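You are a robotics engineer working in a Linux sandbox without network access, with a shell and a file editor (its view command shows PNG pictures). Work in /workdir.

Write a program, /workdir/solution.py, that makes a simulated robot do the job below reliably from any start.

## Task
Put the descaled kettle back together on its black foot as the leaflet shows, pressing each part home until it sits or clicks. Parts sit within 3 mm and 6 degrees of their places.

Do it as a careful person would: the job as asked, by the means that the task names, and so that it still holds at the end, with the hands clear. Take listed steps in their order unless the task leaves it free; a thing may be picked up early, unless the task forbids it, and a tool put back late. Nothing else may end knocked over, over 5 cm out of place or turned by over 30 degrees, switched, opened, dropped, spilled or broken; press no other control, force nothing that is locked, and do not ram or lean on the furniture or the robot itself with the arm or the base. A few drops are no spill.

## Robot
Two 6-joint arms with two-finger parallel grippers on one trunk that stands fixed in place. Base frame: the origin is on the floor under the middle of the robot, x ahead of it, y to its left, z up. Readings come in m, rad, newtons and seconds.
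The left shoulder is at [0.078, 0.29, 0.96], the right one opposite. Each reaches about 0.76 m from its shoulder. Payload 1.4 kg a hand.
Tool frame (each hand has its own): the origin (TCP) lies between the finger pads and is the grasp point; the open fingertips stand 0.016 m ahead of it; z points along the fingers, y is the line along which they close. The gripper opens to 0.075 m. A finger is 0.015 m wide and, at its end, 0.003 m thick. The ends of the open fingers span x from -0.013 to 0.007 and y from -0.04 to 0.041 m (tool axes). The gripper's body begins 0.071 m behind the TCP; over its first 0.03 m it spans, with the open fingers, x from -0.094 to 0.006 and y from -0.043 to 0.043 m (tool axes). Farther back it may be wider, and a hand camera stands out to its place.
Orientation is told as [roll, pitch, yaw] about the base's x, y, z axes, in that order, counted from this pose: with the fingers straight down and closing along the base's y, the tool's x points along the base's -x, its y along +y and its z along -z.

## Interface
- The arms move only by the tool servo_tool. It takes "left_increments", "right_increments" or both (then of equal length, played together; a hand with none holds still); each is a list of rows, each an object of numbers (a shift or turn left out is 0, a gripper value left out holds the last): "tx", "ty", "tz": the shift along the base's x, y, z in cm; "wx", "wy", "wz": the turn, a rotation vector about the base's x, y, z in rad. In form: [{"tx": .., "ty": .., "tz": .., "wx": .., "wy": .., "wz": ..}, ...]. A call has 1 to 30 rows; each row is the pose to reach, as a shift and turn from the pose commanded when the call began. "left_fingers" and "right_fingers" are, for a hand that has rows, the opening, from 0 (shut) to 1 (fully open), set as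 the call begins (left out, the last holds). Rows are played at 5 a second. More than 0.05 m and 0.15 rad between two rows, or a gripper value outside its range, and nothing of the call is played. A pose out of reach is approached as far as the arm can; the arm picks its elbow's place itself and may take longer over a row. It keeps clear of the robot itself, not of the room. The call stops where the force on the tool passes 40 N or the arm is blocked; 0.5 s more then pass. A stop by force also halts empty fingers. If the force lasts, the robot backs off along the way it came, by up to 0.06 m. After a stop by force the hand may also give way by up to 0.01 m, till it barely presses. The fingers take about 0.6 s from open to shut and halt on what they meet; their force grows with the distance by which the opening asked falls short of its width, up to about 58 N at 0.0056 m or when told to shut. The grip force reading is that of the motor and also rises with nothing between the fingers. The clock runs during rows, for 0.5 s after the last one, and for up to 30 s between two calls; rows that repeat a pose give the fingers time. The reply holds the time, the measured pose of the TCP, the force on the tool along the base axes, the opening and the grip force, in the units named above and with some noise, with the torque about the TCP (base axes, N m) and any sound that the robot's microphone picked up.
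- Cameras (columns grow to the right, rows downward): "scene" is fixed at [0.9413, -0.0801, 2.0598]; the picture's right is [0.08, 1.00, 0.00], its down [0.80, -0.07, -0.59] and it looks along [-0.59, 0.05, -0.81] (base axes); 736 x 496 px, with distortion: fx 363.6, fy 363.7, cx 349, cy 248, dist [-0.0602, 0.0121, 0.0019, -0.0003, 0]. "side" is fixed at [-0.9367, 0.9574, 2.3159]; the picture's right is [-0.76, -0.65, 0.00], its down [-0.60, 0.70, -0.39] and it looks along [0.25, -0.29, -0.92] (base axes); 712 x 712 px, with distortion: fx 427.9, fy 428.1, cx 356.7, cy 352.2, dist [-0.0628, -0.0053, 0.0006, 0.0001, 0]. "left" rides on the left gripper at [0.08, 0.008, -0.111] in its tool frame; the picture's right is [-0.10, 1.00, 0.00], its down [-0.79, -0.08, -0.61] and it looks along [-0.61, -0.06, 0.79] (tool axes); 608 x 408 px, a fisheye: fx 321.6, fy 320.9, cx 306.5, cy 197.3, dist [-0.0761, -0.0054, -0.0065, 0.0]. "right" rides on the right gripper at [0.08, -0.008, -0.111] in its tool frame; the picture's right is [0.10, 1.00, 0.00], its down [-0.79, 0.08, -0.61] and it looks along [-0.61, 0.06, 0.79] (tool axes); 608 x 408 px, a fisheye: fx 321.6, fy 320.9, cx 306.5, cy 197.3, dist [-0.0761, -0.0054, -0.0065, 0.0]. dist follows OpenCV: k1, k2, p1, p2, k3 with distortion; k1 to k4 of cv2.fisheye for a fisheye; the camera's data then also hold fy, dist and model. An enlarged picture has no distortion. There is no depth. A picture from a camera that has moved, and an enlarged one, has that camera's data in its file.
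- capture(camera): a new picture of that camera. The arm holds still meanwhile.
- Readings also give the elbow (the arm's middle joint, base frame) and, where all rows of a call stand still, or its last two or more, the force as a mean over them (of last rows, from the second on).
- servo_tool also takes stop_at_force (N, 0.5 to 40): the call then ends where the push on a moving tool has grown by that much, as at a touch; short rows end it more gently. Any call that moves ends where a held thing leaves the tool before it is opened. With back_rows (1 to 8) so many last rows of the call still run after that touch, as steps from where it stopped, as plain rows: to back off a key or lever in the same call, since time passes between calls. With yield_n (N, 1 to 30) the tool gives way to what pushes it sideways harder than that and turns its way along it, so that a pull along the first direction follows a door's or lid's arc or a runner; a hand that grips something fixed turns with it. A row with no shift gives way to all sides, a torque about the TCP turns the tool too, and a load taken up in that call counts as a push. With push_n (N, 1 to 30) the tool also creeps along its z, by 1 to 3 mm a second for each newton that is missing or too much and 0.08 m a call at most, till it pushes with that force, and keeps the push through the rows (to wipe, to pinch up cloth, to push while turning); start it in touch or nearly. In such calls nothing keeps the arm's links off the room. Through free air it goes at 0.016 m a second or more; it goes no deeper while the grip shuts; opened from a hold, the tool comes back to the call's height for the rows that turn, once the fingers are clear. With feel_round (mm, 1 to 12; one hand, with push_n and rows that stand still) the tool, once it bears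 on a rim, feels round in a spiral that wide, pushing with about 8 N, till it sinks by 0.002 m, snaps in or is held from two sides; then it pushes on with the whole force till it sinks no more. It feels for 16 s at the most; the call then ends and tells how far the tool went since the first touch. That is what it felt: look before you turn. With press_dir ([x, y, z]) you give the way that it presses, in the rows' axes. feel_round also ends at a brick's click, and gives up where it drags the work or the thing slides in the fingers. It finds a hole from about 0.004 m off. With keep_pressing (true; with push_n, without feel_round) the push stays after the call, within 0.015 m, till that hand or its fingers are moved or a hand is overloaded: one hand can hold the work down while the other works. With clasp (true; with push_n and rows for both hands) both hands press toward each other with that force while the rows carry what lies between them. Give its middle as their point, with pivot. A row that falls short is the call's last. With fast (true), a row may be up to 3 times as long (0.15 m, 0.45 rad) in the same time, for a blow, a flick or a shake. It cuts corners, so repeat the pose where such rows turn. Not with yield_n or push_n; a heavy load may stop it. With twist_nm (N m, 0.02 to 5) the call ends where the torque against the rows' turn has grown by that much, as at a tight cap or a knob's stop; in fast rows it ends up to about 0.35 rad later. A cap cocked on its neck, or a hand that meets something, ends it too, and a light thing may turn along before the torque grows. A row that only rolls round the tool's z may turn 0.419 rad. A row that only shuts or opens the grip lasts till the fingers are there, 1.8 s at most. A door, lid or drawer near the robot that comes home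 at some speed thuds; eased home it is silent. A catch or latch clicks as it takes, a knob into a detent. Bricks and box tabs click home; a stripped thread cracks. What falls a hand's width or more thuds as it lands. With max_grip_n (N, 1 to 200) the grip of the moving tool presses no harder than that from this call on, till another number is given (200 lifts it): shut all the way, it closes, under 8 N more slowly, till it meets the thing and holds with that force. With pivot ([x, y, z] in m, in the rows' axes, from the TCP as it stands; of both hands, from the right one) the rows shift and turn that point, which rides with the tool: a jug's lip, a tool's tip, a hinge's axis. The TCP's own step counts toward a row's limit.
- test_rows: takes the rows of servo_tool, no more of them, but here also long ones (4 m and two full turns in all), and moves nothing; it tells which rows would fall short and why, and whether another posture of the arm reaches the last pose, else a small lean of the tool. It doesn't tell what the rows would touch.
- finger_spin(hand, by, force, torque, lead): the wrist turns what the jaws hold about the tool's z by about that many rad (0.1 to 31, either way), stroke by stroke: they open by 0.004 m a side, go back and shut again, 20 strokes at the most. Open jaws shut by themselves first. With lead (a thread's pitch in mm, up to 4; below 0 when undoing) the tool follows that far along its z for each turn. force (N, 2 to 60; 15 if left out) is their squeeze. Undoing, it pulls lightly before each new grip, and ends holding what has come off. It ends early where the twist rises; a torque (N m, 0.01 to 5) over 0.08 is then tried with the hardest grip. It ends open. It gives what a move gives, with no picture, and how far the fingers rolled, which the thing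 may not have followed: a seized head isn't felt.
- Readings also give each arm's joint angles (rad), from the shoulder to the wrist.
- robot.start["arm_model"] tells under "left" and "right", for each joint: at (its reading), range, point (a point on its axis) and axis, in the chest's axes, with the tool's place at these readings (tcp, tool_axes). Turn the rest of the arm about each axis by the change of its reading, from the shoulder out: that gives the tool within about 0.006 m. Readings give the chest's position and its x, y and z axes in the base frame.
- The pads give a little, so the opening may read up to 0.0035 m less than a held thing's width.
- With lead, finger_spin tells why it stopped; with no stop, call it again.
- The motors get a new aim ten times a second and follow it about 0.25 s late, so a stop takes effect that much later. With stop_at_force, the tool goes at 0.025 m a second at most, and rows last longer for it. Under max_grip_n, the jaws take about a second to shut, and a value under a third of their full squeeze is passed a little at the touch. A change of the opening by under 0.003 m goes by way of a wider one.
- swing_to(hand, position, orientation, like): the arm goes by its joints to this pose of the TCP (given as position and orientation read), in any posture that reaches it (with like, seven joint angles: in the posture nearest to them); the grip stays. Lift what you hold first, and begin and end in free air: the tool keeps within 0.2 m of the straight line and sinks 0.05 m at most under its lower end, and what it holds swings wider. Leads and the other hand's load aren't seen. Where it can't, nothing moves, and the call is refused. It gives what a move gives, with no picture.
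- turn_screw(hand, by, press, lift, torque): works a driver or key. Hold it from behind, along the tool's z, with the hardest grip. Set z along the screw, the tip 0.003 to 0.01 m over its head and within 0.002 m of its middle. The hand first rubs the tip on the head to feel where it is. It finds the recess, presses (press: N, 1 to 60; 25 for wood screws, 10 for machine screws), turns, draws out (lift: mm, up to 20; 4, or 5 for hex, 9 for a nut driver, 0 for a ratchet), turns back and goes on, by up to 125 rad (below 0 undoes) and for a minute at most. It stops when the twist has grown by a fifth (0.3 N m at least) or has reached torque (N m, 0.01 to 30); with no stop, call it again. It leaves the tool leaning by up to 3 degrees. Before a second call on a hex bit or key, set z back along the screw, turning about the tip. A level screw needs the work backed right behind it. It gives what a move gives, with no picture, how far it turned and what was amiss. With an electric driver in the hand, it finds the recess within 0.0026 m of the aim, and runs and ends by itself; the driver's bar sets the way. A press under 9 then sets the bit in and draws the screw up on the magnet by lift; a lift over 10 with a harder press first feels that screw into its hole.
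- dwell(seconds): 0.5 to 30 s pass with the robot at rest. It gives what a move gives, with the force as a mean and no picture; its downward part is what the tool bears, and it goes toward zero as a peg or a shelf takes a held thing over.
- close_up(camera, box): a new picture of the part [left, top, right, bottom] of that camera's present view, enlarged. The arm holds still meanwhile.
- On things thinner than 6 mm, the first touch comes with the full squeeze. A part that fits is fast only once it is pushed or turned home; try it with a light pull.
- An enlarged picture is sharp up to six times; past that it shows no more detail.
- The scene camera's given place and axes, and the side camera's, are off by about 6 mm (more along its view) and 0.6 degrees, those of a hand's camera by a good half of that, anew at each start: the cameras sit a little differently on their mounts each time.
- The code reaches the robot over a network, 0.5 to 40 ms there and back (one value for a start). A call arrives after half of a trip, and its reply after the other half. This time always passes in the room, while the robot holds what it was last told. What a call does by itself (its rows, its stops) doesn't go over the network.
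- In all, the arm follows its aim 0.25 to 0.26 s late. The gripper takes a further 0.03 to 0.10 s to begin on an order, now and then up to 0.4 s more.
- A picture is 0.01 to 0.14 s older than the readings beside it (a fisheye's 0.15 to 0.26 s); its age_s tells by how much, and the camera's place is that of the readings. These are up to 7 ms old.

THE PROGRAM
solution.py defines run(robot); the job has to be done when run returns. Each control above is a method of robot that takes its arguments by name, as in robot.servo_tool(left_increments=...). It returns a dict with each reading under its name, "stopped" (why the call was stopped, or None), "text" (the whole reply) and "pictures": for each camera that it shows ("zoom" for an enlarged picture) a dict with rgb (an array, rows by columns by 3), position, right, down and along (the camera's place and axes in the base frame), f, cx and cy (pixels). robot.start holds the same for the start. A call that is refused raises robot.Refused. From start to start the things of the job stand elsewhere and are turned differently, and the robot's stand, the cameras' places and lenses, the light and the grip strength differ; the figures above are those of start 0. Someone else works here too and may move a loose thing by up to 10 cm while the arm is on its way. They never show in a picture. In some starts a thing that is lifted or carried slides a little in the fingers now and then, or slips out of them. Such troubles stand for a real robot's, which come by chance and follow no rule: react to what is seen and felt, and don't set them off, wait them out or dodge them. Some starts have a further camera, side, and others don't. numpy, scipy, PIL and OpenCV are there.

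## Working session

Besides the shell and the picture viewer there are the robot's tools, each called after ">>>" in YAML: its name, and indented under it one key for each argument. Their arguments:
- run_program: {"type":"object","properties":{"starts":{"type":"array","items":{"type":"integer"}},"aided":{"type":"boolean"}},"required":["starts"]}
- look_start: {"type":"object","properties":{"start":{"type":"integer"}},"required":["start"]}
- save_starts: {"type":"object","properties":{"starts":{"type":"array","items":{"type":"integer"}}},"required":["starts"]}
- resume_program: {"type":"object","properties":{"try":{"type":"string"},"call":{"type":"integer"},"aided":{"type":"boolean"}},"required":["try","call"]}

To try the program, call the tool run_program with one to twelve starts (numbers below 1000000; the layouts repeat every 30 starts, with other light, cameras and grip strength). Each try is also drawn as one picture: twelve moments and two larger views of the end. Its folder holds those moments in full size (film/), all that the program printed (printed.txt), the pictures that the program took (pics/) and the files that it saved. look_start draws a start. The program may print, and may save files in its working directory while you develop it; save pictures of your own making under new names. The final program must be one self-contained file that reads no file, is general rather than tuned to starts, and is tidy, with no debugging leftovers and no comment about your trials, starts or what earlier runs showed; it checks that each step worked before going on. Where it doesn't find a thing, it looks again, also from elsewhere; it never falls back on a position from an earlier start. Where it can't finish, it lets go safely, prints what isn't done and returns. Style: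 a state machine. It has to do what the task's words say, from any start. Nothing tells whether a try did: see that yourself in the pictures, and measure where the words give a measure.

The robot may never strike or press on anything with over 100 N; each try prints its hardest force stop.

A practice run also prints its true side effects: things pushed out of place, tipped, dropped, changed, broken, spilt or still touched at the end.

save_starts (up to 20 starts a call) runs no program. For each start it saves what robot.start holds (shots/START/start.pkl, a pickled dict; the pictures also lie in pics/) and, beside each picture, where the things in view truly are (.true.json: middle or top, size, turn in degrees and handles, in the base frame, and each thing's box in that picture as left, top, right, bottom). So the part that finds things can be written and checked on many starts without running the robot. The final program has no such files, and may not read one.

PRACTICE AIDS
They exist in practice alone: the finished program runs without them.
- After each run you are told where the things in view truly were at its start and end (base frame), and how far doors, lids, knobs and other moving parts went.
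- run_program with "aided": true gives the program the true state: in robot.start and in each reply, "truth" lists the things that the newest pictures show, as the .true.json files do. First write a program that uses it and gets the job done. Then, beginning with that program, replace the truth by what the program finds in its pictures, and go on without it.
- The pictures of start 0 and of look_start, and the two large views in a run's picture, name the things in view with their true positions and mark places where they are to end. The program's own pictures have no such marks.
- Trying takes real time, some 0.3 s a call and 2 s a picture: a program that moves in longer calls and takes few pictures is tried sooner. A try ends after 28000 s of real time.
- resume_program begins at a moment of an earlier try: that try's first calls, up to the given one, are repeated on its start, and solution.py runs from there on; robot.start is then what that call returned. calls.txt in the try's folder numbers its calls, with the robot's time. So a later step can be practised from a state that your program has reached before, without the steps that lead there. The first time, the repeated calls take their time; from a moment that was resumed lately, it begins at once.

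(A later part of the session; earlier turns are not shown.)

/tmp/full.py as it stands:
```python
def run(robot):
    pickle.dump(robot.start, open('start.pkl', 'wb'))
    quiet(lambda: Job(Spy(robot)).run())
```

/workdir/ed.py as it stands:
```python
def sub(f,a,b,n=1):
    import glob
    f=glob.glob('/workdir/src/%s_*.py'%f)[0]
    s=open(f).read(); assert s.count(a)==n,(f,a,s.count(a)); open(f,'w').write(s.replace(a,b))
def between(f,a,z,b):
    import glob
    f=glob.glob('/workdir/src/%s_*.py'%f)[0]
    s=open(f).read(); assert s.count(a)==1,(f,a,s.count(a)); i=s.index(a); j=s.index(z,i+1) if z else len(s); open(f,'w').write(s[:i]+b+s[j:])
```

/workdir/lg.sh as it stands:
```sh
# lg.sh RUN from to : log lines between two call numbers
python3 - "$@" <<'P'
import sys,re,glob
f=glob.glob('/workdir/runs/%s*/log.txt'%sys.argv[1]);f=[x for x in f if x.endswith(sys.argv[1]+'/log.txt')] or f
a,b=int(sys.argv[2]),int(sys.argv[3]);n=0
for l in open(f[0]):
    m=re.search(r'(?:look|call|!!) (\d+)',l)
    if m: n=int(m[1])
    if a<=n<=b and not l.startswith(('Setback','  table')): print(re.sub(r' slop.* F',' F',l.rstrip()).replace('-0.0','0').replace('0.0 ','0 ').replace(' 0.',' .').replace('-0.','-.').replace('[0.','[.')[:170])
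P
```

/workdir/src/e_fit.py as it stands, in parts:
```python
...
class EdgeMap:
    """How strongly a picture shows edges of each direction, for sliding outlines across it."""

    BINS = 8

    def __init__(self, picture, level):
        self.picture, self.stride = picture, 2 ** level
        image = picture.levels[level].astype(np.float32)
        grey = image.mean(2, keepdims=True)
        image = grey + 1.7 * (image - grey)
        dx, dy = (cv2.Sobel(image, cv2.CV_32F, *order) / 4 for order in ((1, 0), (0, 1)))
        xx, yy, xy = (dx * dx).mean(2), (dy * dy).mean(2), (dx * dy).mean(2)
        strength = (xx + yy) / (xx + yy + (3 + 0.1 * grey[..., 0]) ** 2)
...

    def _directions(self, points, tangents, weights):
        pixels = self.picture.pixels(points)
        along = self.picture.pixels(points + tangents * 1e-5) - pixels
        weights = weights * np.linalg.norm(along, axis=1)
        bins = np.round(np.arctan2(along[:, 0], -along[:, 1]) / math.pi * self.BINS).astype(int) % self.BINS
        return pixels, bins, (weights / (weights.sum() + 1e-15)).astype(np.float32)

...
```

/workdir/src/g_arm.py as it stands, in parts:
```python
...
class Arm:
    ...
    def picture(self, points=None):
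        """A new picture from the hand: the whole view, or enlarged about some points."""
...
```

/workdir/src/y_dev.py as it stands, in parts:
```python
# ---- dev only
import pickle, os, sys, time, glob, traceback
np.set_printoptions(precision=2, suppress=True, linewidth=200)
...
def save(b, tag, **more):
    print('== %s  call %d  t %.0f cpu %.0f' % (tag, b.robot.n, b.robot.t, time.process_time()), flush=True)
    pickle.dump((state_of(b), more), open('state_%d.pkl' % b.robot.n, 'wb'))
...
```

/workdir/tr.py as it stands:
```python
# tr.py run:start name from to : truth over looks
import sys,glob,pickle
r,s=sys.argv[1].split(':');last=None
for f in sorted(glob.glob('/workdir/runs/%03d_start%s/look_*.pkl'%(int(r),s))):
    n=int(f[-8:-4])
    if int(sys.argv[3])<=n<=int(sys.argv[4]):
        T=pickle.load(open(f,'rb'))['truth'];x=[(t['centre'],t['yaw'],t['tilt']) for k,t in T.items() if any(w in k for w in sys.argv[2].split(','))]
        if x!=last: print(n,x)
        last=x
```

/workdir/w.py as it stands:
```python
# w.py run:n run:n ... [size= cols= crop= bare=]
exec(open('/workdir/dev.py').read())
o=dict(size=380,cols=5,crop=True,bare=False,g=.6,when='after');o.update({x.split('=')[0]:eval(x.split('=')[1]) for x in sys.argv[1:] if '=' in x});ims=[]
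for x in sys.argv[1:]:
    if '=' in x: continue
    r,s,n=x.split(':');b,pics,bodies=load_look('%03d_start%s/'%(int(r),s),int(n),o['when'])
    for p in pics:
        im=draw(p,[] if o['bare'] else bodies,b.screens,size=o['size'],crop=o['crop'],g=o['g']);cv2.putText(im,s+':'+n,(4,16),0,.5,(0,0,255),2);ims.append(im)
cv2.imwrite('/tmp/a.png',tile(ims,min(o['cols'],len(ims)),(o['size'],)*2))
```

```bash
cd /workdir && grep -n "\.maps" src/*.py | cut -c1-110; cat > /tmp/e2.py <<'E'
from ed import *
between('e','    BINS = 8\n','    def _directions','''    BINS, FULL, STRIP = 8, 127, 128

    def __init__(self, picture, level):
        self.picture, self.stride = picture, 2 ** level
        image = np.pad(picture.levels[level], ((4, 4), (0, 0), (0, 0)), "edge")
        self.maps = np.concatenate([self._strip(image[top:top + self.STRIP + 8])[:, 4:-4] for top in range(0, len(image) - 8, self.STRIP)], 1)
        self.maps[:, [0, -1]] = self.maps[:, :, [0, -1]] = 0

    def _strip(self, image):
        grey = image.mean(2, np.float32, keepdims=True)
        image = grey + 1.7 * (image - grey)
        dx, dy = (cv2.Sobel(image, cv2.CV_32F, *order) / 4 for order in ((1, 0), (0, 1)))
        xx, yy, xy = (dx * dx).mean(2), (dy * dy).mean(2), (dx * dy).mean(2)
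        strength = self.FULL * (xx + yy) / (xx + yy + (3 + 0.1 * grey[..., 0]) ** 2)
        angle = np.arctan2(2 * xy, xx - yy)
        return np.stack([cv2.GaussianBlur(strength * (np.maximum(np.cos(angle - 2 * math.pi * b / self.BINS), 0) ** 2 - 0.15), (0, 0), 0.7)
                         for b in range(self.BINS)]).round().astype(np.int8)

''')
sub('e','(weights / (weights.sum() + 1e-15))','(weights / (weights.sum() + 1e-15) / self.FULL)')
sub('y','import pickle, os,','import resource, pickle, os,')
sub('y',"cpu %.0f' % (tag, b.robot.n, b.robot.t, time.process_time())","cpu %.0f MB %d' % (tag, b.robot.n, b.robot.t, time.process_time(), resource.getrusage(0).ru_maxrss / 1024)")
E
PYTHONPATH=. python3 /tmp/e2.py; sh lg.sh 025_start17 318 385; sh lg.sh 025_start17 535 600
```

```text
src/e_fit.py:257:        self.maps = np.stack([cv2.GaussianBlur(strength * (np.maximum(np.cos(angle - 2 * math
src/e_fit.py:259:        self.maps[:, [0, -1]] = self.maps[:, :, [0, -1]] = 0
src/e_fit.py:272:        columns, rows = np.moveaxis(np.clip(cells, 0, np.array(self.maps.shape[:0:-1]) - 1).a
src/e_fit.py:273:        return self.maps[bins, rows, columns] @ weights
src/e_fit.py:279:        _, height, width = self.maps.shape
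src/e_fit.py:283:        total = np.tensordot(weights, self.maps.ravel().take(cells), 1)
  look 322 g0/3 .73 .84 .68 .71 held d [0 0 0] [-.1 -.1 0] MISS [-.1 -.4 12.6] [-.3 .1 0] F -1.6
  bear 0: Fz 2.2 short [.4 .4 1.4]
  look 325 g0/3 .63 .62 .69 .68 held d [-.1 0 .2] [-.1 -.3 .1] MISS [.2 1.0 3.6] [.8 -.2 -.2] F 2.2
  look 325 g0/11 .63 .62 .69 .68 held d [-.1 0 .2] [-.1 -.3 .1] MISS [.2 1.0 3.6] [.8 -.2 -.2] F 2.2
  bear 0: Fz -2.3 short [.5 .5 .5]
== PRESS rocker cap  call 328  t 757 cpu 188
  look 330 g0/4 .91 .82 .72 .75 free d [.3 0 -1.8] [-.3 -1.5 -1.0] MISS [.1 .3 1.2] [1.2 -.9 -1.0] F -2.5
  look 333 g0/2 .70 .68 free d [0 0 .0] [0 0 .0] MISS [.3 .3 .3] [-.1 .1 0] F .6
  bear 8: Fz 11.4 short [-.3 -1.9 -2.5]
  look 337 g0/4 .95 .90 .53 .42 free d [.2 .8 1.6] [-1.0 .6 .3] MISS [-.5 .8 2.8] [.3 -1.6 -.6] F -.9
  bear 7: Fz 8.8 short [-3.1 .1 .1]
  look 344 g0/4 .95 .84 .53 .40 free d [.1 .5 .2] [-.1 .3 .9] MISS [-.9 1.1 3.0] [0 -1.5 .3] F -1.8
  bear 10: Fz 11.7 short [-3.1 -.1 -.1]
  look 350 g0/4 .98 .89 .54 .39 free d [0 -.1 .2] [.3 .1 1.3] MISS [-.8 1.1 3.2] [0 -1.2 1.6] F -2.9
   [352] heard: pop
  bear 12: Fz 16.6 short [-4.6 1.4 -1.1]
  look 354 g0/4 .99 .86 .52 .38 free d [.2 .3 .1] [.2 .1 1.5] MISS [-1.0 1.4 3.3] [.1 -.9 3.1] F -1.9
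  bear 16: Fz 19.6 short [-4.8 .9 -1.7]
  look 358 g0/4 1.00 .86 .51 .37 free d [-.1 -.1 .0] [.1 0 .8] MISS [-1.0 1.3 3.4] [.2 -.9 3.8] F -1.3
!! 359 the rocker cap does not go home < press
== RECOVER rocker cap  call 359  t 829 cpu 193
== CHOOSE rocker cap  call 361  t 840 cpu 193
== MEND rocker cap  call 361  t 840 cpu 193
  look 363 g0/4 .47 .59 .63 free d [0 0 0] [0 .1 .5] MISS [-.4 -.1 0] [-.4 .1 2.2] F 1.5
  look 363 g0/5 .47 .59 .63 free d [0 0 0] [0 .1 .5] MISS [-.4 -.1 0] [-.4 .1 2.2] F 1.5
  look 366 g0/4 .48 .62 .64 free d [0 0 0] [0 0 0] MISS [-.4 -.2 0] [-.4 .1 2.2] F -.4
  grip 24.5 force 8
   [371] heard: snap
  bear 4: Fz 6.3 short [-.8 .6 -.1]
  bear 0: Fz 1.1 short [1.1 -.9 -.1]
  look 375 g0/4 .44 .61 .64 free d [-.2 -.1 .0] [.1 -.4 -1.2] MISS [-.4 -.4 0] [0 .1 1.0] F -.8
== CHOOSE rocker cap  call 375  t 868 cpu 196
== PRESS rocker cap  call 375  t 868 cpu 196
  look 377 g0/2 .70 .62 free d [0 0 .0] [0 0 .0] MISS [0 .2 .1] [-.6 .1 .4] F -.7
  bear 8: Fz 11.6 short [0 -1.3 -1.6]
  look 542 g0/3 .60 .76 .50 .18 held d [.4 0 -.4] [-.2 .1 .0] MISS [.5 0 18.3] [-.2 -.2 0] F -.5
  bear 0: Fz 1.3 short [-.1 -.2 0]
  look 545 g0/3 .54 .78 .54 .21 held d [.1 0 0] [-.1 0 0] MISS [-.1 -.1 7.0] [-.2 -.1 0] F 1.3
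  bear 1: Fz 1.5 short [0 -.6 -1.7]
  bear 0: Fz -.9 short [.2 -.1 -.7]
== PRESS knob  call 549  t 1256 cpu 244
  look 551 g0/4 .55 .79 .52 .19 free d [0 -.3 -.5] [-.7 -.4 -.8] MISS [.2 .3 1.4] [.8 -.2 .0] F -3.5
  look 553 g0/4 .51 .88 .03 .22 free d [.7 -.4 -1.1] [-1.2 -3.4 .1] MISS [-.1 1.0 .2] [3.9 1.6 .0] F 1.1
  look 553 g0/5 .51 .88 .03 .22 free d [.7 -.4 -1.1] [-1.2 -3.4 .1] MISS [-.1 1.0 .2] [3.9 1.6 .0] F 1.1
   [556] heard: snap
  bear 5: Fz 7.1 short [.2 -.9 -.6]
  look 558 g0/4 .52 .90 .02 .24 free d [1.1 -.5 -1.4] [-1.1 -2.3 .0] MISS [-.6 2.1 -1.1] [6.1 2.6 .0] F -2.0
  bear 8: Fz 7.5 short [-.3 -2.6 .3]
  look 563 g0/4 .54 .90 .03 .22 free d [.2 -.2 -.2] [-.8 -.7 0] MISS [-.7 2.4 -1.3] [7.2 2.7 .0] F -3.1
  bear 10: Fz 16.9 short [-.7 -1.4 -.8]
  look 567 g0/4 .52 .94 .03 .22 free d [.2 -.1 -.1] [-.3 -.5 0] MISS [-.7 2.6 -1.5] [7.7 2.9 .0] F -.2
  bear 14: Fz 17.5 short [-.3 -1.1 -.8]
  look 572 g0/4 .52 .89 .03 .24 free d [.2 -.1 .5] [-.5 -.2 0] MISS [-.8 2.9 -.9] [8.2 2.7 .0] F -2.2
!! 572 the knob does not go home < press
== RECOVER knob  call 572  t 1306 cpu 251
== CHOOSE knob  call 574  t 1320 cpu 251
== PRESS knob  call 574  t 1320 cpu 251
  look 576 g0/4 .51 .90 .05 .03 free d [-2.2 1.2 .0] [3.3 4.9 .1] MISS [.1 .6 -.9] [2.5 1.2 .0] F -1.6
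  look 576 g0/5 .51 .90 .05 .03 free d [-2.2 1.2 .0] [3.3 4.9 .1] MISS [.1 .6 -.9] [2.5 1.2 .0] F -1.6
  bear 5: Fz 1.9 short [-.2 -.4 1.2]
  look 581 g0/4 .56 .90 .05 .03 free d [-.5 -.1 -.3] [1.1 1.7 -.1] MISS [.6 .3 -1.2] [.6 .6 .0] F -2.8
== CHOOSE   call 581  t 1338 cpu 254
== INSPECT   call 581  t 1338 cpu 254
  look 584 g1/2 .42 .65 .00 .82 free d [-.4 -.7 -.3] [-.6 -.2 1.4] F .2
  look 587 g0/2 .47 .81 .96 .00 free d [-.2 .4 -.3] [0 -.3 0] F .0
== CHOOSE   call 587  t 1366 cpu 256
Not done: control block, first thermostat, second thermostat, heating plate, seal ring, steam pipe, limescale filter.
```

```bash
cd /workdir && python3 tr.py 25:17 rocker,switch 320 395 | cut -c1-130; python3 w.py 25:17:330 25:17:337 25:17:358 25:17:553 25:17:572 size=400 cols=3; sh lg.sh 025_start17 378 390
```

```text
322 [([0.412, 0.055, 0.902], 66.0, 0), ([0.416, 0.063, 0.925], 66.0, 1)]
325 [([0.412, 0.055, 0.902], 66.0, 0), ([0.416, 0.064, 0.916], 66.0, 1)]
330 [([0.412, 0.055, 0.902], 66.0, 0), ([0.416, 0.063, 0.914], 65.0, 0)]
344 [([0.412, 0.055, 0.902], 66.0, 0), ([0.415, 0.063, 0.914], 66.0, 0)]
350 [([0.412, 0.055, 0.902], 66.0, 0), ([0.416, 0.063, 0.914], 68.0, 0)]
354 [([0.412, 0.055, 0.902], 67.0, 0), ([0.415, 0.064, 0.914], 70.0, 0)]
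358 [([0.412, 0.055, 0.902], 68.0, 0), ([0.415, 0.064, 0.914], 72.0, 0)]
375 [([0.412, 0.055, 0.902], 67.0, 0), ([0.415, 0.063, 0.914], 70.0, 0)]
386 [([0.411, 0.056, 0.902], 68.0, 0), ([0.414, 0.064, 0.914], 70.0, 0)]
390 [([0.411, 0.056, 0.902], 68.0, 0), ([0.414, 0.064, 0.913], 70.0, 0)]
  look 386 g0/4 .99 .72 .49 .05 free d [-1.0 -1.7 -1.5] [-.5 0 -1.7] MISS [.3 -.2 1.9] [0 -1.4 2.1] F -2.7
   [388] heard: snap
  bear 7: Fz 12.2 short [-1.2 1.9 -.8]
  look 390 g0/4 1.00 .74 .49 .05 free d [.1 .3 -1.4] [.8 -.2 -.1] MISS [.1 -.1 .5] [.5 -.7 2.0] F -2.0
```

View /tmp/a.png

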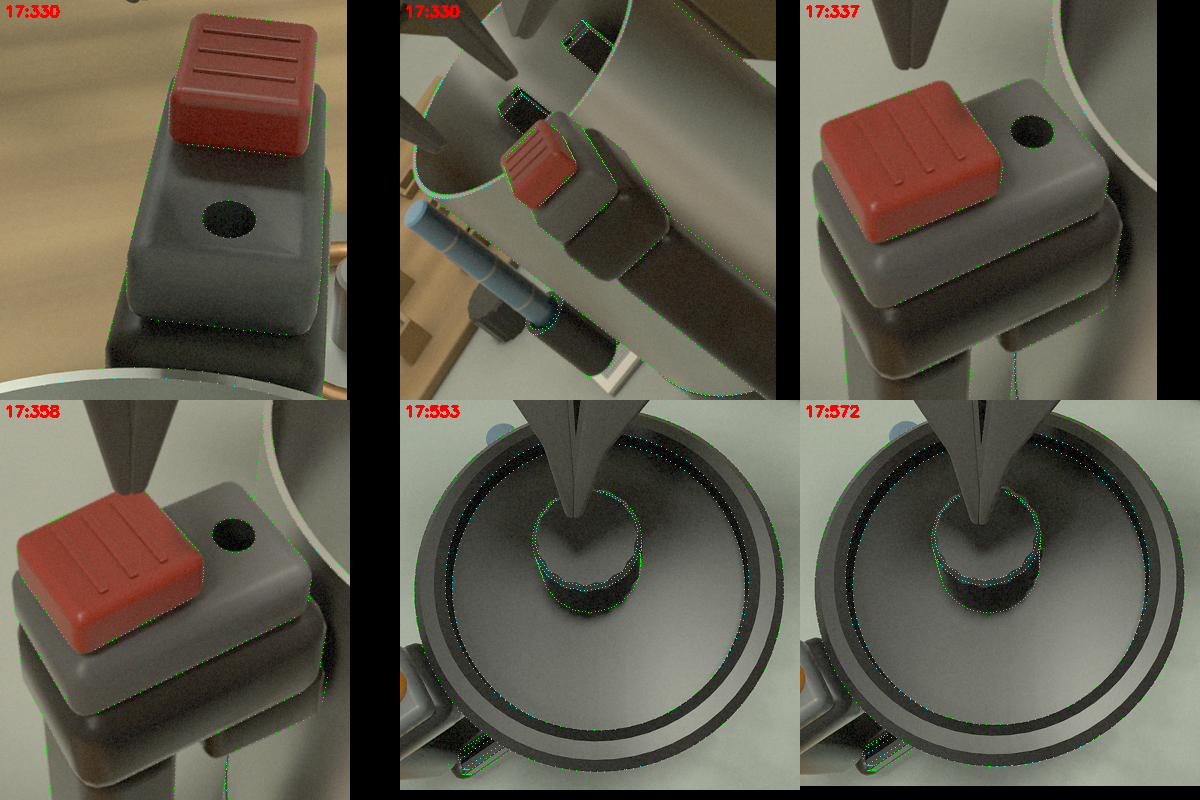

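```bash
cd /workdir && sh lg.sh 025_start11 268 283; python3 tr.py 25:11 handle 268 290;  sh lg.sh 025_start11 402 432; python3 tr.py 25:11 rocker 415 490|tr '\n' ' '; sh lg.sh 025_start11 470 485; python3 w.py 25:11:276 25:11:279 25:11:424 25:11:431 size=400 cols=3
```

```text
  look 268 g0/3 .69 .78 .36 held d [-.2 -.1 0] [0 -.1 .1] MISS [-.9 -.3 3.4] [-.1 .1 .1] F 1.3
  bear 0: Fz .6 short [-.1 .2 .8]
== PRESS handle  call 271  t 625 cpu 213
  look 273 g0/4 .59 .72 .39 free d [-.3 -.2 -1.8] [-.4 .1 -1.2] MISS [0 -.4 1.5] [-.3 -.3 -1.2] F -2.5
  look 279 g2/4 .77 .77 .67 free d [.7 1.3 -2.7] [4.9 .1 -15.5] MISS [-.8 .8 -1.2] [1.6 4.3 -16.7] F 1.4
!! 279 the handle is not in its seat < press run <genexpr> _press <genexpr> _poke _see
== RECOVER handle  call 279  t 642 cpu 215
== CHOOSE handle  call 283  t 662 cpu 215
268 [([0.414, 0.035, 0.844], 64.0, 0)]
273 [([0.414, 0.036, 0.842], 64.0, 0)]
279 [([0.416, 0.035, 0.841], 48.0, 5)]
289 [([0.416, 0.035, 0.841], 47.0, 5)]
  look 407 g0/3 .71 .86 .68 .78 held d [.2 -.1 -.2] [.2 .3 .2] MISS [-.6 2.3 21.7] [-.7 .2 -.5] F -2.2
  look 407 g0/11 .71 .86 .68 .78 held d [.2 -.1 -.2] [.2 .3 .2] MISS [-.6 2.3 21.7] [-.7 .2 -.5] F -2.2
  look 412 g0/3 .73 .83 .70 .71 held d [-.1 0 .2] [.2 .1 .1] MISS [.5 -.7 11.8] [-.5 -.2 -.1] F .5
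  look 415 g0/3 .75 .81 .66 .73 held d [-.1 0 0] [0 0 .0] MISS [.1 .1 12.0] [-.4 -.1 .0] F 1.3
  bear 0: Fz 1.1 short [-.3 .2 2.6]
  look 418 g0/3 .64 .67 .74 .72 held d [-.2 0 .2] [.1 -.1 .1] MISS [-.1 .8 4.9] [.2 -.3 -.3] F 1.1
  look 418 g0/11 .64 .67 .74 .72 held d [-.2 0 .2] [.1 -.1 .1] MISS [-.1 .8 4.9] [.2 -.3 -.3] F 1.1
  bear 0: Fz -1.5 short [-.6 .9 1.7]
== PRESS rocker cap  call 421  t 939 cpu 242
  look 423 g0/4 .89 .85 .70 .77 free d [.3 -.2 -2.9] [0 -1.1 .1] MISS [.3 .2 1.3] [1.0 -.5 .1] F -1.9
  look 426 g0/2 .74 .62 free d [0 0 .0] [0 0 .0] MISS [.2 .3 -.3] [0 -.1 .0] F .6
  bear 8: Fz 15.3 short [-1.5 -1.4 -1.7]
  look 430 g2/4 .90 .62 .45 .47 free d [-4.7 0 -2.8] [-3.6 11.2 2.4] MISS [-1.8 -4.1 -1.5] [-10.6 1.3 2.5] F -3.2
  look 430 g2/5 .90 .62 .45 .47 free d [-4.7 0 -2.8] [-3.6 11.2 2.4] MISS [-1.8 -4.1 -1.5] [-10.6 1.3 2.5] F -3.2
!! 431 the rocker cap is not in its seat < press run <genexpr> _press <genexpr> _poke _see
== RECOVER rocker cap  call 431  t 964 cpu 245
415 [([0.424, 0.045, 0.925], -116.0, 1)] 418 [([0.424, 0.045, 0.918], -116.0, 1)] 423 [([0.424, 0.044, 0.914], -116.0, 0)] 451 [([0.425, 0.046, 0.939], -114.0, 1)] 455 [([0.423, 0.045, 0.935], -116.0, 2)] 461 [([0.424, 0.044, 0.924], -116.0, 1)] 465 [([0.424, 0.045, 0.924], -115.0, 1)] 468 [([0.425, 0.047, 0.919], -116.0, 0)] 471 [([0.426, 0.046, 0.914], -115.0, 1)] 476 [([0.426, 0.047, 0.914], -116.0, 0)]   look 471 g0/3 .63 .67 .74 .43 held d [-.1 -.1 .2] [.2 0 -.1] MISS [.5 .1 1.3] [-.4 -.3 .6] F .9
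  look 471 g0/11 .63 .67 .74 .43 held d [-.1 -.1 .2] [.2 0 -.1] MISS [.5 .1 1.3] [-.4 -.3 .6] F .9
  bear 0: Fz -.7 short [.6 .6 .0]
== PRESS rocker cap  call 474  t 1054 cpu 256
  look 476 g0/4 .90 .80 .74 .52 free d [.6 .1 -1.2] [-.3 -.7 -.1] MISS [.2 .5 1.3] [.5 -.6 -.1] F -.7
  look 479 g0/2 .74 .62 free d [0 0 .0] [0 0 .0] MISS [.1 .1 -.6] [0 0 0] F .8
  bear 8: Fz 11.3 short [-2.3 -2.4 -1.2]
  look 483 g2/4 .92 .65 .45 .49 free d [-4.2 .4 -2.9] [-1.3 9.7 1.6] MISS [-2.1 -3.1 -1.5] [-8.9 2.5 1.6] F -1.0
!! 484 the rocker cap is not in its seat < press run <genexpr> _press <genexpr> _poke _see
== RECOVER rocker cap  call 484  t 1079 cpu 259Traceback (most recent call last):
  File "/workdir/w.py", line 6, in <module>
    r,s,n=x.split(':');b,pics,bodies=load_look('%03d_start%s/'%(int(r),s),int(n),o['when'])
                                     ~~~~~~~~~^^^^^^^^^^^^^^^^^^^^^^^^^^^^^^^^^^^^^^^^^^^^^
  File "<string>", line 86, in load_look
FileNotFoundError: [Errno 2] No such file or directory: '/workdir/runs/025_start11//look_0276.pkl'
```

```bash
cd /workdir; ls; wc -l src/*; cat mk.sh; cat full.py; cat part.py; free -m
```

```text
__pycache__
bak
bias.py
camtruth.pkl
camtruth.py
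dev.py
dims.json
ed.py
exp1.py
fiterr.py
full.py
land.py
lg.sh
lib.py
mk.sh
old_dev.py
part.py
pics
plan.py
plan.sh
pmodels.py
refit.py
refit2.py
runs
sfm.py
shots
smoke.py
snaps.py
solution.py
src
st.py
start0
tools.py
tr.py
v.py
views.pkl
w.py
   206 src/a_base.py
    54 src/b_camera.py
   225 src/c_shape.py
    51 src/d_paint.py
   302 src/e_fit.py
   308 src/f_parts.py
   303 src/g_arm.py
   303 src/h_bench.py
   226 src/i_survey.py
   118 src/j_room.py
   265 src/k_plan.py
   172 src/l_eyes.py
   442 src/m_skills.py
   136 src/n_seek.py
   183 src/o_job.py
   145 src/y_dev.py
  3439 total
cd /workdir; cat src/[a-w]_*.py src/y_dev.py ${1:-/tmp/e.py} > solution.py; python3 -m py_compile solution.py
def run(robot):
    pickle.dump(robot.start, open('start.pkl', 'wb')); LIMIT[0] = 2100
    quiet(lambda: Job(Spy(robot)).run())
def run(robot):
    pickle.dump(robot.start, open('start.pkl', 'wb'))
    j = Job(Spy(robot)); LIMIT[0] = 1400
    only(j, 'foot jug gauge handle switch cap lens lid knob'); j.inspected = False
    quiet(j.run)
               total        used        free      shared  buff/cache   available
Mem:            3987         418        3276          13         542        3568
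Swap:              0           0           0
```

```bash
cd /workdir; cat src/m_skills.py
```

```text
# ------------------------------------------------------------------ skills

def route_to(bench, arm, q, width=None):
    riders = [hand_balls(arm.width if width is None else width)]
    riders += [load_balls(body.shape, inv(arm.tool.T) @ body.T) for body in bench.known if arm.tool in body.line()]
    return Room(bench, arm).route(q, np.vstack(riders))


def travel(bench, arm, q, width=None):
    """Take an arm, with what it holds, to a posture by a free way."""
    corners = route_to(bench, arm, q, width)
    if corners is None:
        raise Awkward(f"there is no free way for the {arm.name} arm")
    arm.sweep(corners, width)


def reach(bench, arm, T, width=None):
    travel(bench, arm, arm.within_limits(arm.solve(T)[0]), width)


def park(bench, arm):
    if norm(arm.q - arm.parked) > 0.15:
        travel(bench, arm, arm.parked)


def take_vantage(bench, worker, tools, part, T):
    """Bring the other hand to where it sees a part well; tells whether it got there."""
    helper = bench.other(worker)
    for q in itertools.islice(vantages(bench, worker, tools, part, T), 4):
        corners = route_to(bench, helper, q, WIDEST)
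        if corners:
            helper.sweep(corners, WIDEST)
            return True
    return False


def check_grip(arm):
    if arm.held and arm.width < EMPTY:
        raise Lost(arm.held)


def push_at(bench, point, force):
    """A push down on a point of the kettle; beyond the foot's edge it leans inward, so as not to tip the kettle."""
    out = (point - bench.foot.T[:3, 3]) * (1, 1, 0)
    return -force * (EZ + unit(out) * np.interp(norm(out), (0.057, 0.085), (0, 0.2)))


class Watch:
    """Both hands' view of a part and of the kettle while the part is put in."""

    def __init__(self, bench, arm, part):
        self.bench, self.arm, self.part = bench, arm, part
        self.arms, self.support = [arm], np.full(2, 0.8)

    def call_helper(self, tools, T):
        if take_vantage(self.bench, self.arm, tools, self.part, T):
            self.arms = [self.arm, self.bench.other(self.arm)]

    def _jolted(self, mm):
        return {self.bench.foot: (self.bench.foot.local, doubt((mm, mm, 0.3), (0.1, 0.1, mm)))}

    def _long_shots(self, look, loosened):
        for guess in look.realignments(self.part.host.line(), [self.part] * bool(self.arm.held) + self.arm.fingers):
            yield self._jolted(8) | loosened | guess
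        for slip in look.slips(self.part) if self.arm.held else ():
            yield self._jolted(3) | slip

    def see(self, unrest):
        """Measure the part against its seat; the unrest is how far (mm) things may well have moved since last seen."""
        bench, part, foot, hosts = self.bench, self.part, self.bench.foot, self.part.host.line()
        check_grip(self.arm)
        seat = Frame(part.goal, shape=part.shape)
        look = Look(bench, self.arms, np.vstack([around(part, 0.012), around(seat, 0.012), around(part.host, 0.01)]))
        foot.covariance = foot.covariance + doubt((unrest, unrest, 0.02), (0.01, 0.01, unrest))
        for host in hosts[:-1]:
            host.local, host.covariance = blend(host.seat_near(), host.local, 0.6), doubt(0.35, (0.3, 0.3, 1))
        if self.arm.held:
            part.covariance = part.covariance + slide_doubt(part, 0.3, 0.6)
            guesses = [{part: (part.local, slide_doubt(part, 4, 8))}]
        else:
            part.covariance = part.covariance + doubt(unrest, unrest)
            guesses = [{part: (part.local, doubt(5, 8))}, {part: (part.seat_near(), doubt((0.5, 0.5, 1), 1.5))}]
        look.fit([part] + hosts, [part] + hosts, [self._jolted(3) | guess for guess in guesses])
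        support = np.array([look.least_verdict([part]), look.least_verdict(hosts)])
        if (support < 0.8 * self.support).any():
            look.consider(self._long_shots(look, guesses[-1]))
            support = np.array([look.least_verdict([part]), look.least_verdict(hosts)])
        self.support = support
        if support[1] < 0.85 * Look.SEEN:
            raise Lost(foot)
        if look.verdict(part) < Look.SEEN:
            raise Lost(foot if part.seated else part)


class Handling:
    """One part's move by one arm: take it up, then set it down or fit it."""

    GRIP = 35
    PUSHES = (3, 6)

    def __init__(self, bench, part, move):
        self.bench, self.part, self.move, self.arm = bench, part, move, move.arm
        self.hold, self.watch, self.verdict = move.grasp.tool, Watch(bench, move.arm, part), 1.0

    def _tool_for(self, T, height=0.0):
        return shifted(T @ inv(self.part.local), EZ * height)

    def _see_around(self):
        """A wide look, which places the hand among the boards and the other parts."""
        bench, part = self.bench, self.part
        look = Look(bench, [self.arm])
        others = [body for body in bench.lying if body is not part and norm(body.middle - part.middle) < 0.2]
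        part.covariance = into(part.T, doubt((2, 2, 0.7), (2, 2, 3)))
        before = part.T
        look.fit([part] + others + bench.boards, [part], [{part: (before, into(before, doubt((8, 8, 1), (3, 3, 15))))}])
        if look.verdict(part) < Survey.SURE:
            look.consider(look.shoves(part, [part], 0.1))
        if look.verdict(part) < np.interp(norm(gap(before, part.T)[0]), (0.008, 0.02), (Look.SEEN, 0.45)):
            part.local = before
            raise Lost(part)

    def _see_lying(self):
        part = self.part
        look = Look(self.bench, [self.arm], around(part, 0.012))
        part.covariance = part.covariance + into(part.T, doubt((0.7, 0.7, 0.1), 1.5))
        look.fit([part], [part])
        self.verdict = look.verdict(part)
        if self.verdict < Look.SEEN:
            raise Lost(part)
        return look

    def _see_held(self):
        part = self.part
        check_grip(self.arm)
        look = Look(self.bench, [self.arm], around(part, 0.014))
        look.fit([part], [part], [{part: (part.local, slide_doubt(part, 4, 8))}])
        if look.verdict(part) < max(0.9 * self.verdict, 0.45):
            look.consider(look.slips(part))
        self.verdict = look.verdict(part)
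        if self.verdict < Look.SEEN:
            raise Lost(part)
        self._check_hold()

    def take(self):
        arm, part, stop = self.arm, self.part, self.move.source
        part.hang(None, stop.part)
        part.pushed = False
        park(self.bench, self.bench.other(arm))
        reach(self.bench, arm, shifted(stop.tool, stop.way_off), stop.opening)
        self._see_around()
        if len(part.kind.twins) == 1:
            settle_twins(self._see_lying().pictures, part, self.bench.screens)
        shift, turn = gap(stop.tool, part.T @ self.hold)
        if norm(shift) > 7 * MM or norm(turn) > 12 * DEG:
            raise Setback(f"the {part.name} lies otherwise than was thought")
        arm.settle(shifted(part.T @ self.hold, 0.7 * stop.way_off), (1.2, 3, 1.5, 1.5))
        arm.glide(part.T @ self.hold, 6 * MM)
        self._see_lying()
        arm.settle(part.T @ self.hold, (0.9, 0.9, 1.5, 1.5))
        arm.set_fingers(0.0, max_grip_n=self.GRIP)
        arm.set_fingers(None)
        if abs(arm.width + MM - self.move.grasp.width) > 3 * MM:
            self._let_go(stop)
            self._see_around()
            raise Awkward(f"the fingers missed the {part.name}")
        part.local = nudged(np.eye(4), offset(arm.tool.T, part.T @ self.hold) * (1, 0, 1, 0, 1, 0)) @ inv(self.hold)
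        part.parent, part.covariance, arm.held = arm.tool, slide_doubt(part, 1, 2.5), part
        arm.lag.forget(1)
        arm.glide(shifted(arm.tool.T, EZ * stop.rise), 8 * MM)
        self._see_held()

    def _check_hold(self):
        """Make sure that the part is still held much as the move was planned."""
        shift, turn = gap(self.hold, inv(self.part.local))
        if norm(shift) > 4 * MM or norm(turn) > 9 * DEG:
            raise Setback(f"the {self.part.name} has slid in the fingers")

    def _let_go(self, stop):
        self.arm.held = None
        self.arm.set_fingers(stop.opening)
        self.arm.glide(shifted(self.arm.tool.T, stop.way_off), 8 * MM)

    def set_down(self):
        arm, part, stop = self.arm, self.part, self.move.target
        reach(self.bench, arm, self._tool_for(stop.part, stop.rise))
        self._see_held()
        arm.settle(self._tool_for(stop.part, 6 * MM), (2, 2, 1, 3))
        arm.bear(self._tool_for(stop.part, -MM), -EZ, carry(part.local, part.kind.centre))
        part.hang(None, self.bench.rest_of(part.kind, part.T, 42))
        self._let_go(stop)
        self._see_around()

    def _over_seat(self, height):
        return self._tool_for(self.part.goal_near(self.move.target.tool @ self.part.local), height)

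    def _see(self, unrest):
        self.watch.see(unrest)
        self._check_hold()

    def bring(self):
        arm, part, stop, kind = self.arm, self.part, self.move.target, self.part.kind
        reach(self.bench, arm, self._over_seat(kind.approach))
        tools = [self._over_seat(kind.approach - 0.01), arm.tool.T, stop.tool, shifted(stop.tool, stop.way_off)]
        self.watch.call_helper(tools, tools[0] @ part.local)
        self._see(1.5)

    def _line_up(self, aside):
        arm, part, kind = self.arm, self.part, self.part.kind
        for _ in range(4):
            arm.settle(shifted(self._over_seat(kind.entry + 3.5 * MM), aside), (0.4, 1.3, kind.askew / 2, 0.4), part.local[:3, 3])
            self._see(0.3)
            shift, turn = part.miss()
            if norm((shift - aside)[:2]) < 0.6 * MM and norm(turn / (kind.askew, kind.askew, 1.2)) < DEG:
                break

    def _enter(self, lowest):
        """Lower the part gently into the mouth of its seat; where it lands on the rim, sway it, then try a little to each side."""
        arm, part = self.arm, self.part
        inward = math.atan2(*(arm.chain.points[0] - part.goal[:3, 3])[1::-1])
        asides = spokes(inward + np.arange(-1, 6) * 0.8 * math.pi) * np.array([0, 0.7, 0.9, 0.9, 1.1, 1.1, 1.5])[:, None] * MM
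        for aside in asides[:None if len(self.watch.arms) > 1 else 3]:
            self._line_up(aside)
            arm.bear(shifted(self._over_seat(max(part.kind.entry - 7.5 * MM, lowest)), aside), np.zeros(3), part.local[:3, 3])
            self.watch.see(0.6)
            if not part.entered and part.within(part.kind.entry + 2 * MM, 4 * MM, 5):
                arm.sway(shifted(self._over_seat(part.miss()[0][2] - 1.5 * MM), aside), part.local[:3, 3])
                self.watch.see(1)
            if part.entered:
                return
            arm.withdraw(EZ * (part.kind.entry + 4 * MM - part.miss()[0][2]))
            self._see(1)
        raise Awkward(f"the {part.name} does not go in")

    def put_in(self):
        """Bring the part into its seat, push it lightly if the hand can follow it that far, and let go.

        A part on another with a catch is let go before it clicks, as a click in the hand may jerk that catch open.
        """
        bench, arm, part, stop = self.bench, self.arm, self.part, self.move.target
        drop = part.kind.approach - stop.rise
        lowest = drop if drop > 5 * MM else 2.5 * MM if part.kind.catch and part.host.kind.catch else 0.0
        self._enter(lowest)
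        for force in (1.2,) * bool(part.miss()[0][2] > lowest + 2.5 * MM) if lowest else self.PUSHES:
            arm.bear(self._over_seat(lowest), push_at(bench, part.goal[:3, 3], force), part.local[:3, 3])
            part.pushed = not lowest
            if part.kind.catch and bench.open_catches(part) <= 0:
                break
        arm.bear(self._over_seat(lowest), np.zeros(3), part.local[:3, 3])
        shift = part.miss()[0]
        part.hang(part.host, shifted(part.goal_near(part.T), EZ * max(shift[2], 0)))
        self._let_go(stop)


FINGERTIP = np.array([0, 0, 16.5]) * MM
HOVER = 0.022


def fingertip_poses(spot, leans):
    """Tool poses, upright or at some leans (degrees), that put the shut fingertips on a spot."""
    tilts = [np.zeros(3)] + [way * lean * DEG for lean in leans for way in spokes(np.arange(8) * math.pi / 4)]
    turns = [rot(tilt) @ rot(EZ * yaw) @ FINGERS_DOWN for tilt in tilts for yaw in np.arange(0, 360, 15) * DEG]
    return np.array([pose(R, spot - R @ FINGERTIP) for R in turns])


def pokes(bench, arm, spot, partner, shunned=np.zeros(3)):
    """Tool poses and postures in which an arm can press on a spot, best first; the hand keeps back from one side."""
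    tools = fingertip_poses(spot, (12, 25))
    joints, margins = arm.solve(shifted(tools, EZ * 6 * MM))
    room = Room(bench, arm, partner=[partner])
    costs = 0.4 * np.linalg.norm(joints - arm.q, axis=1) + 12 * (1 + tools[:, 2, 2]) + 2 * np.exp(-margins / 0.15)
    for i in np.argsort(costs + 40 * (carry_each(tools, ROUGH_HAND[:, :3]) @ shunned).max(1)):
        if margins[i] > 0.07 and room.clearance(joints[i], hand_balls(0.0)) > 3 * MM:
            yield tools[i], joints[i]


def hover(bench, arm, T):
    """Bring the shut fingers over a place where they are to press."""
    above = shifted(T, EZ * HOVER)
    for _ in range(4):
        if Room(bench, arm).clearance(arm.q, hand_balls(0.0)) < 2 * MM:
            arm.withdraw(EZ * 0.012)
    if route_to(bench, arm, arm.solve(above)[0], 0.0) is None:
        park(bench, bench.other(arm))
    reach(bench, arm, above, 0.0)


def push_down(bench, arm, T, depth, force):
    arm.settle(shifted(T, EZ * 5 * MM), (1, 2, 3, 3), FINGERTIP)
    arm.bear(shifted(T, -EZ * depth), push_at(bench, carry(T, FINGERTIP), force), FINGERTIP)


@contextmanager
def steadied(bench, spot):
    """Hold the kettle's other side down, if a push on a spot would tip it; gives the arms that are free to push."""
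    out = (spot - bench.foot.T[:3, 3]) * (1, 1, 0)
    worker, helper = sorted(bench.arms, key=lambda arm: -arm.side * out[1])
    if norm(out) > 0.06:
        top = [part for part in bench.parts if part.seated and part.kind.name in ("jug", "lid")][-1]
        rest = min(carry(top.T, top.kind.spots), key=lambda rest: rest @ (unit(out) - 0.2 * helper.side * EY))
        for T, q in itertools.islice(pokes(bench, helper, rest, worker.parked, unit(out)), 6):
            if any(pokes(bench, worker, spot, q)):
                relative = inv(top.T) @ T
                hover(bench, helper, T)
                Look(bench, [helper], around(top, 0.012)).fit(top.line(), [bench.foot])
                try:
                    push_down(bench, helper, top.T @ relative, 0.0, 8)
                    yield [worker]
                finally:
                    helper.withdraw(EZ * HOVER)
                return
    yield bench.arms


class Pressing:
    """Presses a part that stands in its seat home, no harder than it takes."""

    # The push (N) for a part with no catch, how later pushes grow, and the most that the kettle bears unsteadied.
    PLAIN, MORE, LIGHT = 7, np.array([0, 2.5, 5.5, 9]), 6.6

    def __init__(self, bench, part, watch=None):
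        self.bench, self.part, self.watch = bench, part, watch

    def _see(self):
        self.watch.see(1.5)
        if not self.part.entered:
            raise Setback(f"the {self.part.name} is not in its seat")

    @property
    def sits(self):
        if self.part.kind.catch:
            return self.bench.open_catches(self.part) <= 0 and self.part.within(2.4 * MM, 2.4 * MM, 4)
        return self.part.pushed and self.part.within(MM, 2 * MM, 3.5)

    def _poke(self, arms, spot, force):
        """Press with the shut fingertips; tells whether they could reach the spot."""
        bench, part = self.bench, self.part
        point = carry(part.T, spot)
        for arm in sorted(arms, key=lambda arm: norm(arm.tool.T[:3, 3] - point)):
            other = bench.other(arm)
            for T, _ in pokes(bench, arm, point, other.parked if other in arms else other.q):
                if not self.watch or arm.width > EMPTY or arm.distance(arm.q, arm.solve(shifted(T, EZ * HOVER))[0]) > 8 * MM:
                    hover(bench, arm, T)
                    self.watch = Watch(bench, arm, part)
                    self._see()
                T = shifted(T, carry(part.T, spot) - point)
                push_down(bench, arm, T, np.clip(part.miss()[0][2], 0, 0.02), force)
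                arm.withdraw(EZ * (T[2, 3] + HOVER - arm.tool.T[2, 3]))
                return True
        return False

    def _pinch(self, force):
        """Push a part that others cover by holding it lightly at its sides."""
        bench, part = self.bench, self.part
        rooms = [Room(bench, arm, [body for body in bench.lying if body is not part], [bench.other(arm).parked]) for arm in bench.arms]
        station = Station(rooms, part.kind, part.kind.variants(part.T), 0.0, Planner.TAKING)
        move = best_move(station, station, 20)
        if not move:
            raise Setback(f"no finger can reach the {part.name}")
        arm, hold, stop = move.arm, inv(part.T) @ move.source.tool, move.source
        park(bench, bench.other(arm))
        reach(bench, arm, shifted(stop.tool, stop.way_off), stop.opening)
        self.watch = Watch(bench, arm, part)
        for share in (0.7, 0):
            self._see()
            arm.settle(shifted(part.T @ hold, share * stop.way_off), (0.9, 1.5, 1.5, 1.5))
        arm.set_fingers(0.0, max_grip_n=12)
        arm.set_fingers(None)
        arm.bear(shifted(arm.tool.T, -EZ * MM), push_at(bench, part.middle, force), PINCH)
        arm.bear(part.T @ hold, np.zeros(3), PINCH)
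        arm.set_fingers(stop.opening)
        arm.glide(shifted(arm.tool.T, stop.way_off), 8 * MM)

    def _press(self, arms, force):
        """Press where the part stands highest and, if need be, lowest; tells whether it sits then."""
        part = self.part
        spots = sorted(part.kind.spots, key=lambda spot: -carry(part.T, spot)[2])
        for order in (spots, spots[::-1])[:len(spots)]:
            if not any(self._poke(arms, spot, force) for spot in order):
                self._pinch(min(force, self.LIGHT))
            part.pushed = True
            self._see()
            if self.sits:
                return True
        return False

    def run(self, rounds=None):
        if self.watch:
            self._see()
        forces = (self.part.kind.catch or self.PLAIN) + self.MORE[:rounds]
        light, firm = forces[forces < self.LIGHT], forces[forces > self.LIGHT]
        if not (self.watch and self.sits) and not any(self._press(self.bench.arms, force) for force in light) and len(firm):
            with steadied(self.bench, carry(self.part.T, self.part.kind.spots[0])) as arms:
                any(self._press(arms, force) for force in firm)


def nudge(bench, part, length=0.035):
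    """Shove a part that no grasp can take toward where it lies freer and in easier reach."""
    skin, others = carry(part.T, part.shape.skin), [body for body in bench.lying if body is not part]
    middle = np.r_[carry(part.T, part.kind.centre)[:2], bench.ground(skin).max() + 5 * MM]
    rooms, choices = {}, []
    for arm in bench.arms:
        rooms[arm] = [Room(bench, arm, bodies, [bench.other(arm).parked]) for bodies in (others + [part], others)]
        for way in spokes(np.arange(12) * math.pi / 6):
            moved = skin[::4] + way * length
            if bench.in_zone(moved, 0.01).all() and bench.ground(moved).max() < middle[2]:
                cost = abs(norm((moved.mean(0) - arm.chain.points[0])[:2]) - 0.38) - min(rooms[arm][1].coarse.query(moved)[0].min(), 0.03)
                tools = fingertip_poses(middle + way * (((skin - middle) @ way).min() - 0.01), (20, 35, 50))
                joints, margins = arm.solve(np.array([shifted(tools, way * step) for step in np.linspace(0, length + 0.01, 4)]))
                choices += [(cost + 0.03 * tools[i, 2, 2], arm, joints[:, i]) for i in np.flatnonzero(margins.min(0) > 0.07)]
    for _, arm, path in sorted(choices, key=lambda choice: choice[0]):
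        if all(room.clearance(q, hand_balls(0.0)).min() > 2 * MM for room, q in zip(rooms[arm], (path[:1], path))):
            park(bench, bench.other(arm))
            travel(bench, arm, arm.displaced(path[0], EZ * HOVER), 0.0)
            Look(bench, [arm]).fit(bench.fixtures, [])
            arm.settle(arm.pose_at(path[0]), (2, 1, 3, 3), FINGERTIP)
            arm.bear(arm.pose_at(path[-1]), np.zeros(3), FINGERTIP, 6 * MM)
            arm.sweep([path[-2], arm.displaced(path[-2], EZ * 0.04)])
            return
    raise Setback(f"the {part.name} can be neither taken nor shoved")


def unload(bench, arm):
    """Put down, by feel, a part that may hang anyhow in the fingers."""
    part, move = arm.held, Planner(bench, arm.held).aside().move
    if move:
        T = move.target.tool
    else:
        spots = np.array(list(itertools.product(np.arange(0.3, 0.5, 0.02), arm.side * np.arange(0.1, 0.5, 0.02), [0.0])))
        spots = spots[bench.in_zone(spots, part.shape.radius + 0.02)]
        spot = spots[cKDTree(Room(bench, arm).coarse.data[:, :2]).query(spots[:, :2])[0].argmax()]
        T = pose(FINGERS_DOWN, spot + EZ * (bench.ground(spot) + FINGERTIP[2] + 3 * MM))
    hang = np.linalg.norm(carry(part.local, part.shape.skin), axis=1).max()
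    lowest, highest = TABLE_TOP + hang + 0.02, TABLE_TOP + hang + 0.19
    for q, height in ((arm.q, highest), (arm.solve(T)[0], highest), (arm.solve(T)[0], lowest)):
        travel(bench, arm, arm.displaced(q, EZ * max(height - arm.pose_at(q)[2, 3], 0.01)))
    arm.touch_down(T)
    part.hang(None)
    arm.held = None
    arm.set_fingers(arm.width + 0.012)
    arm.withdraw(-0.04 * arm.tool.T[:3, 2])
```

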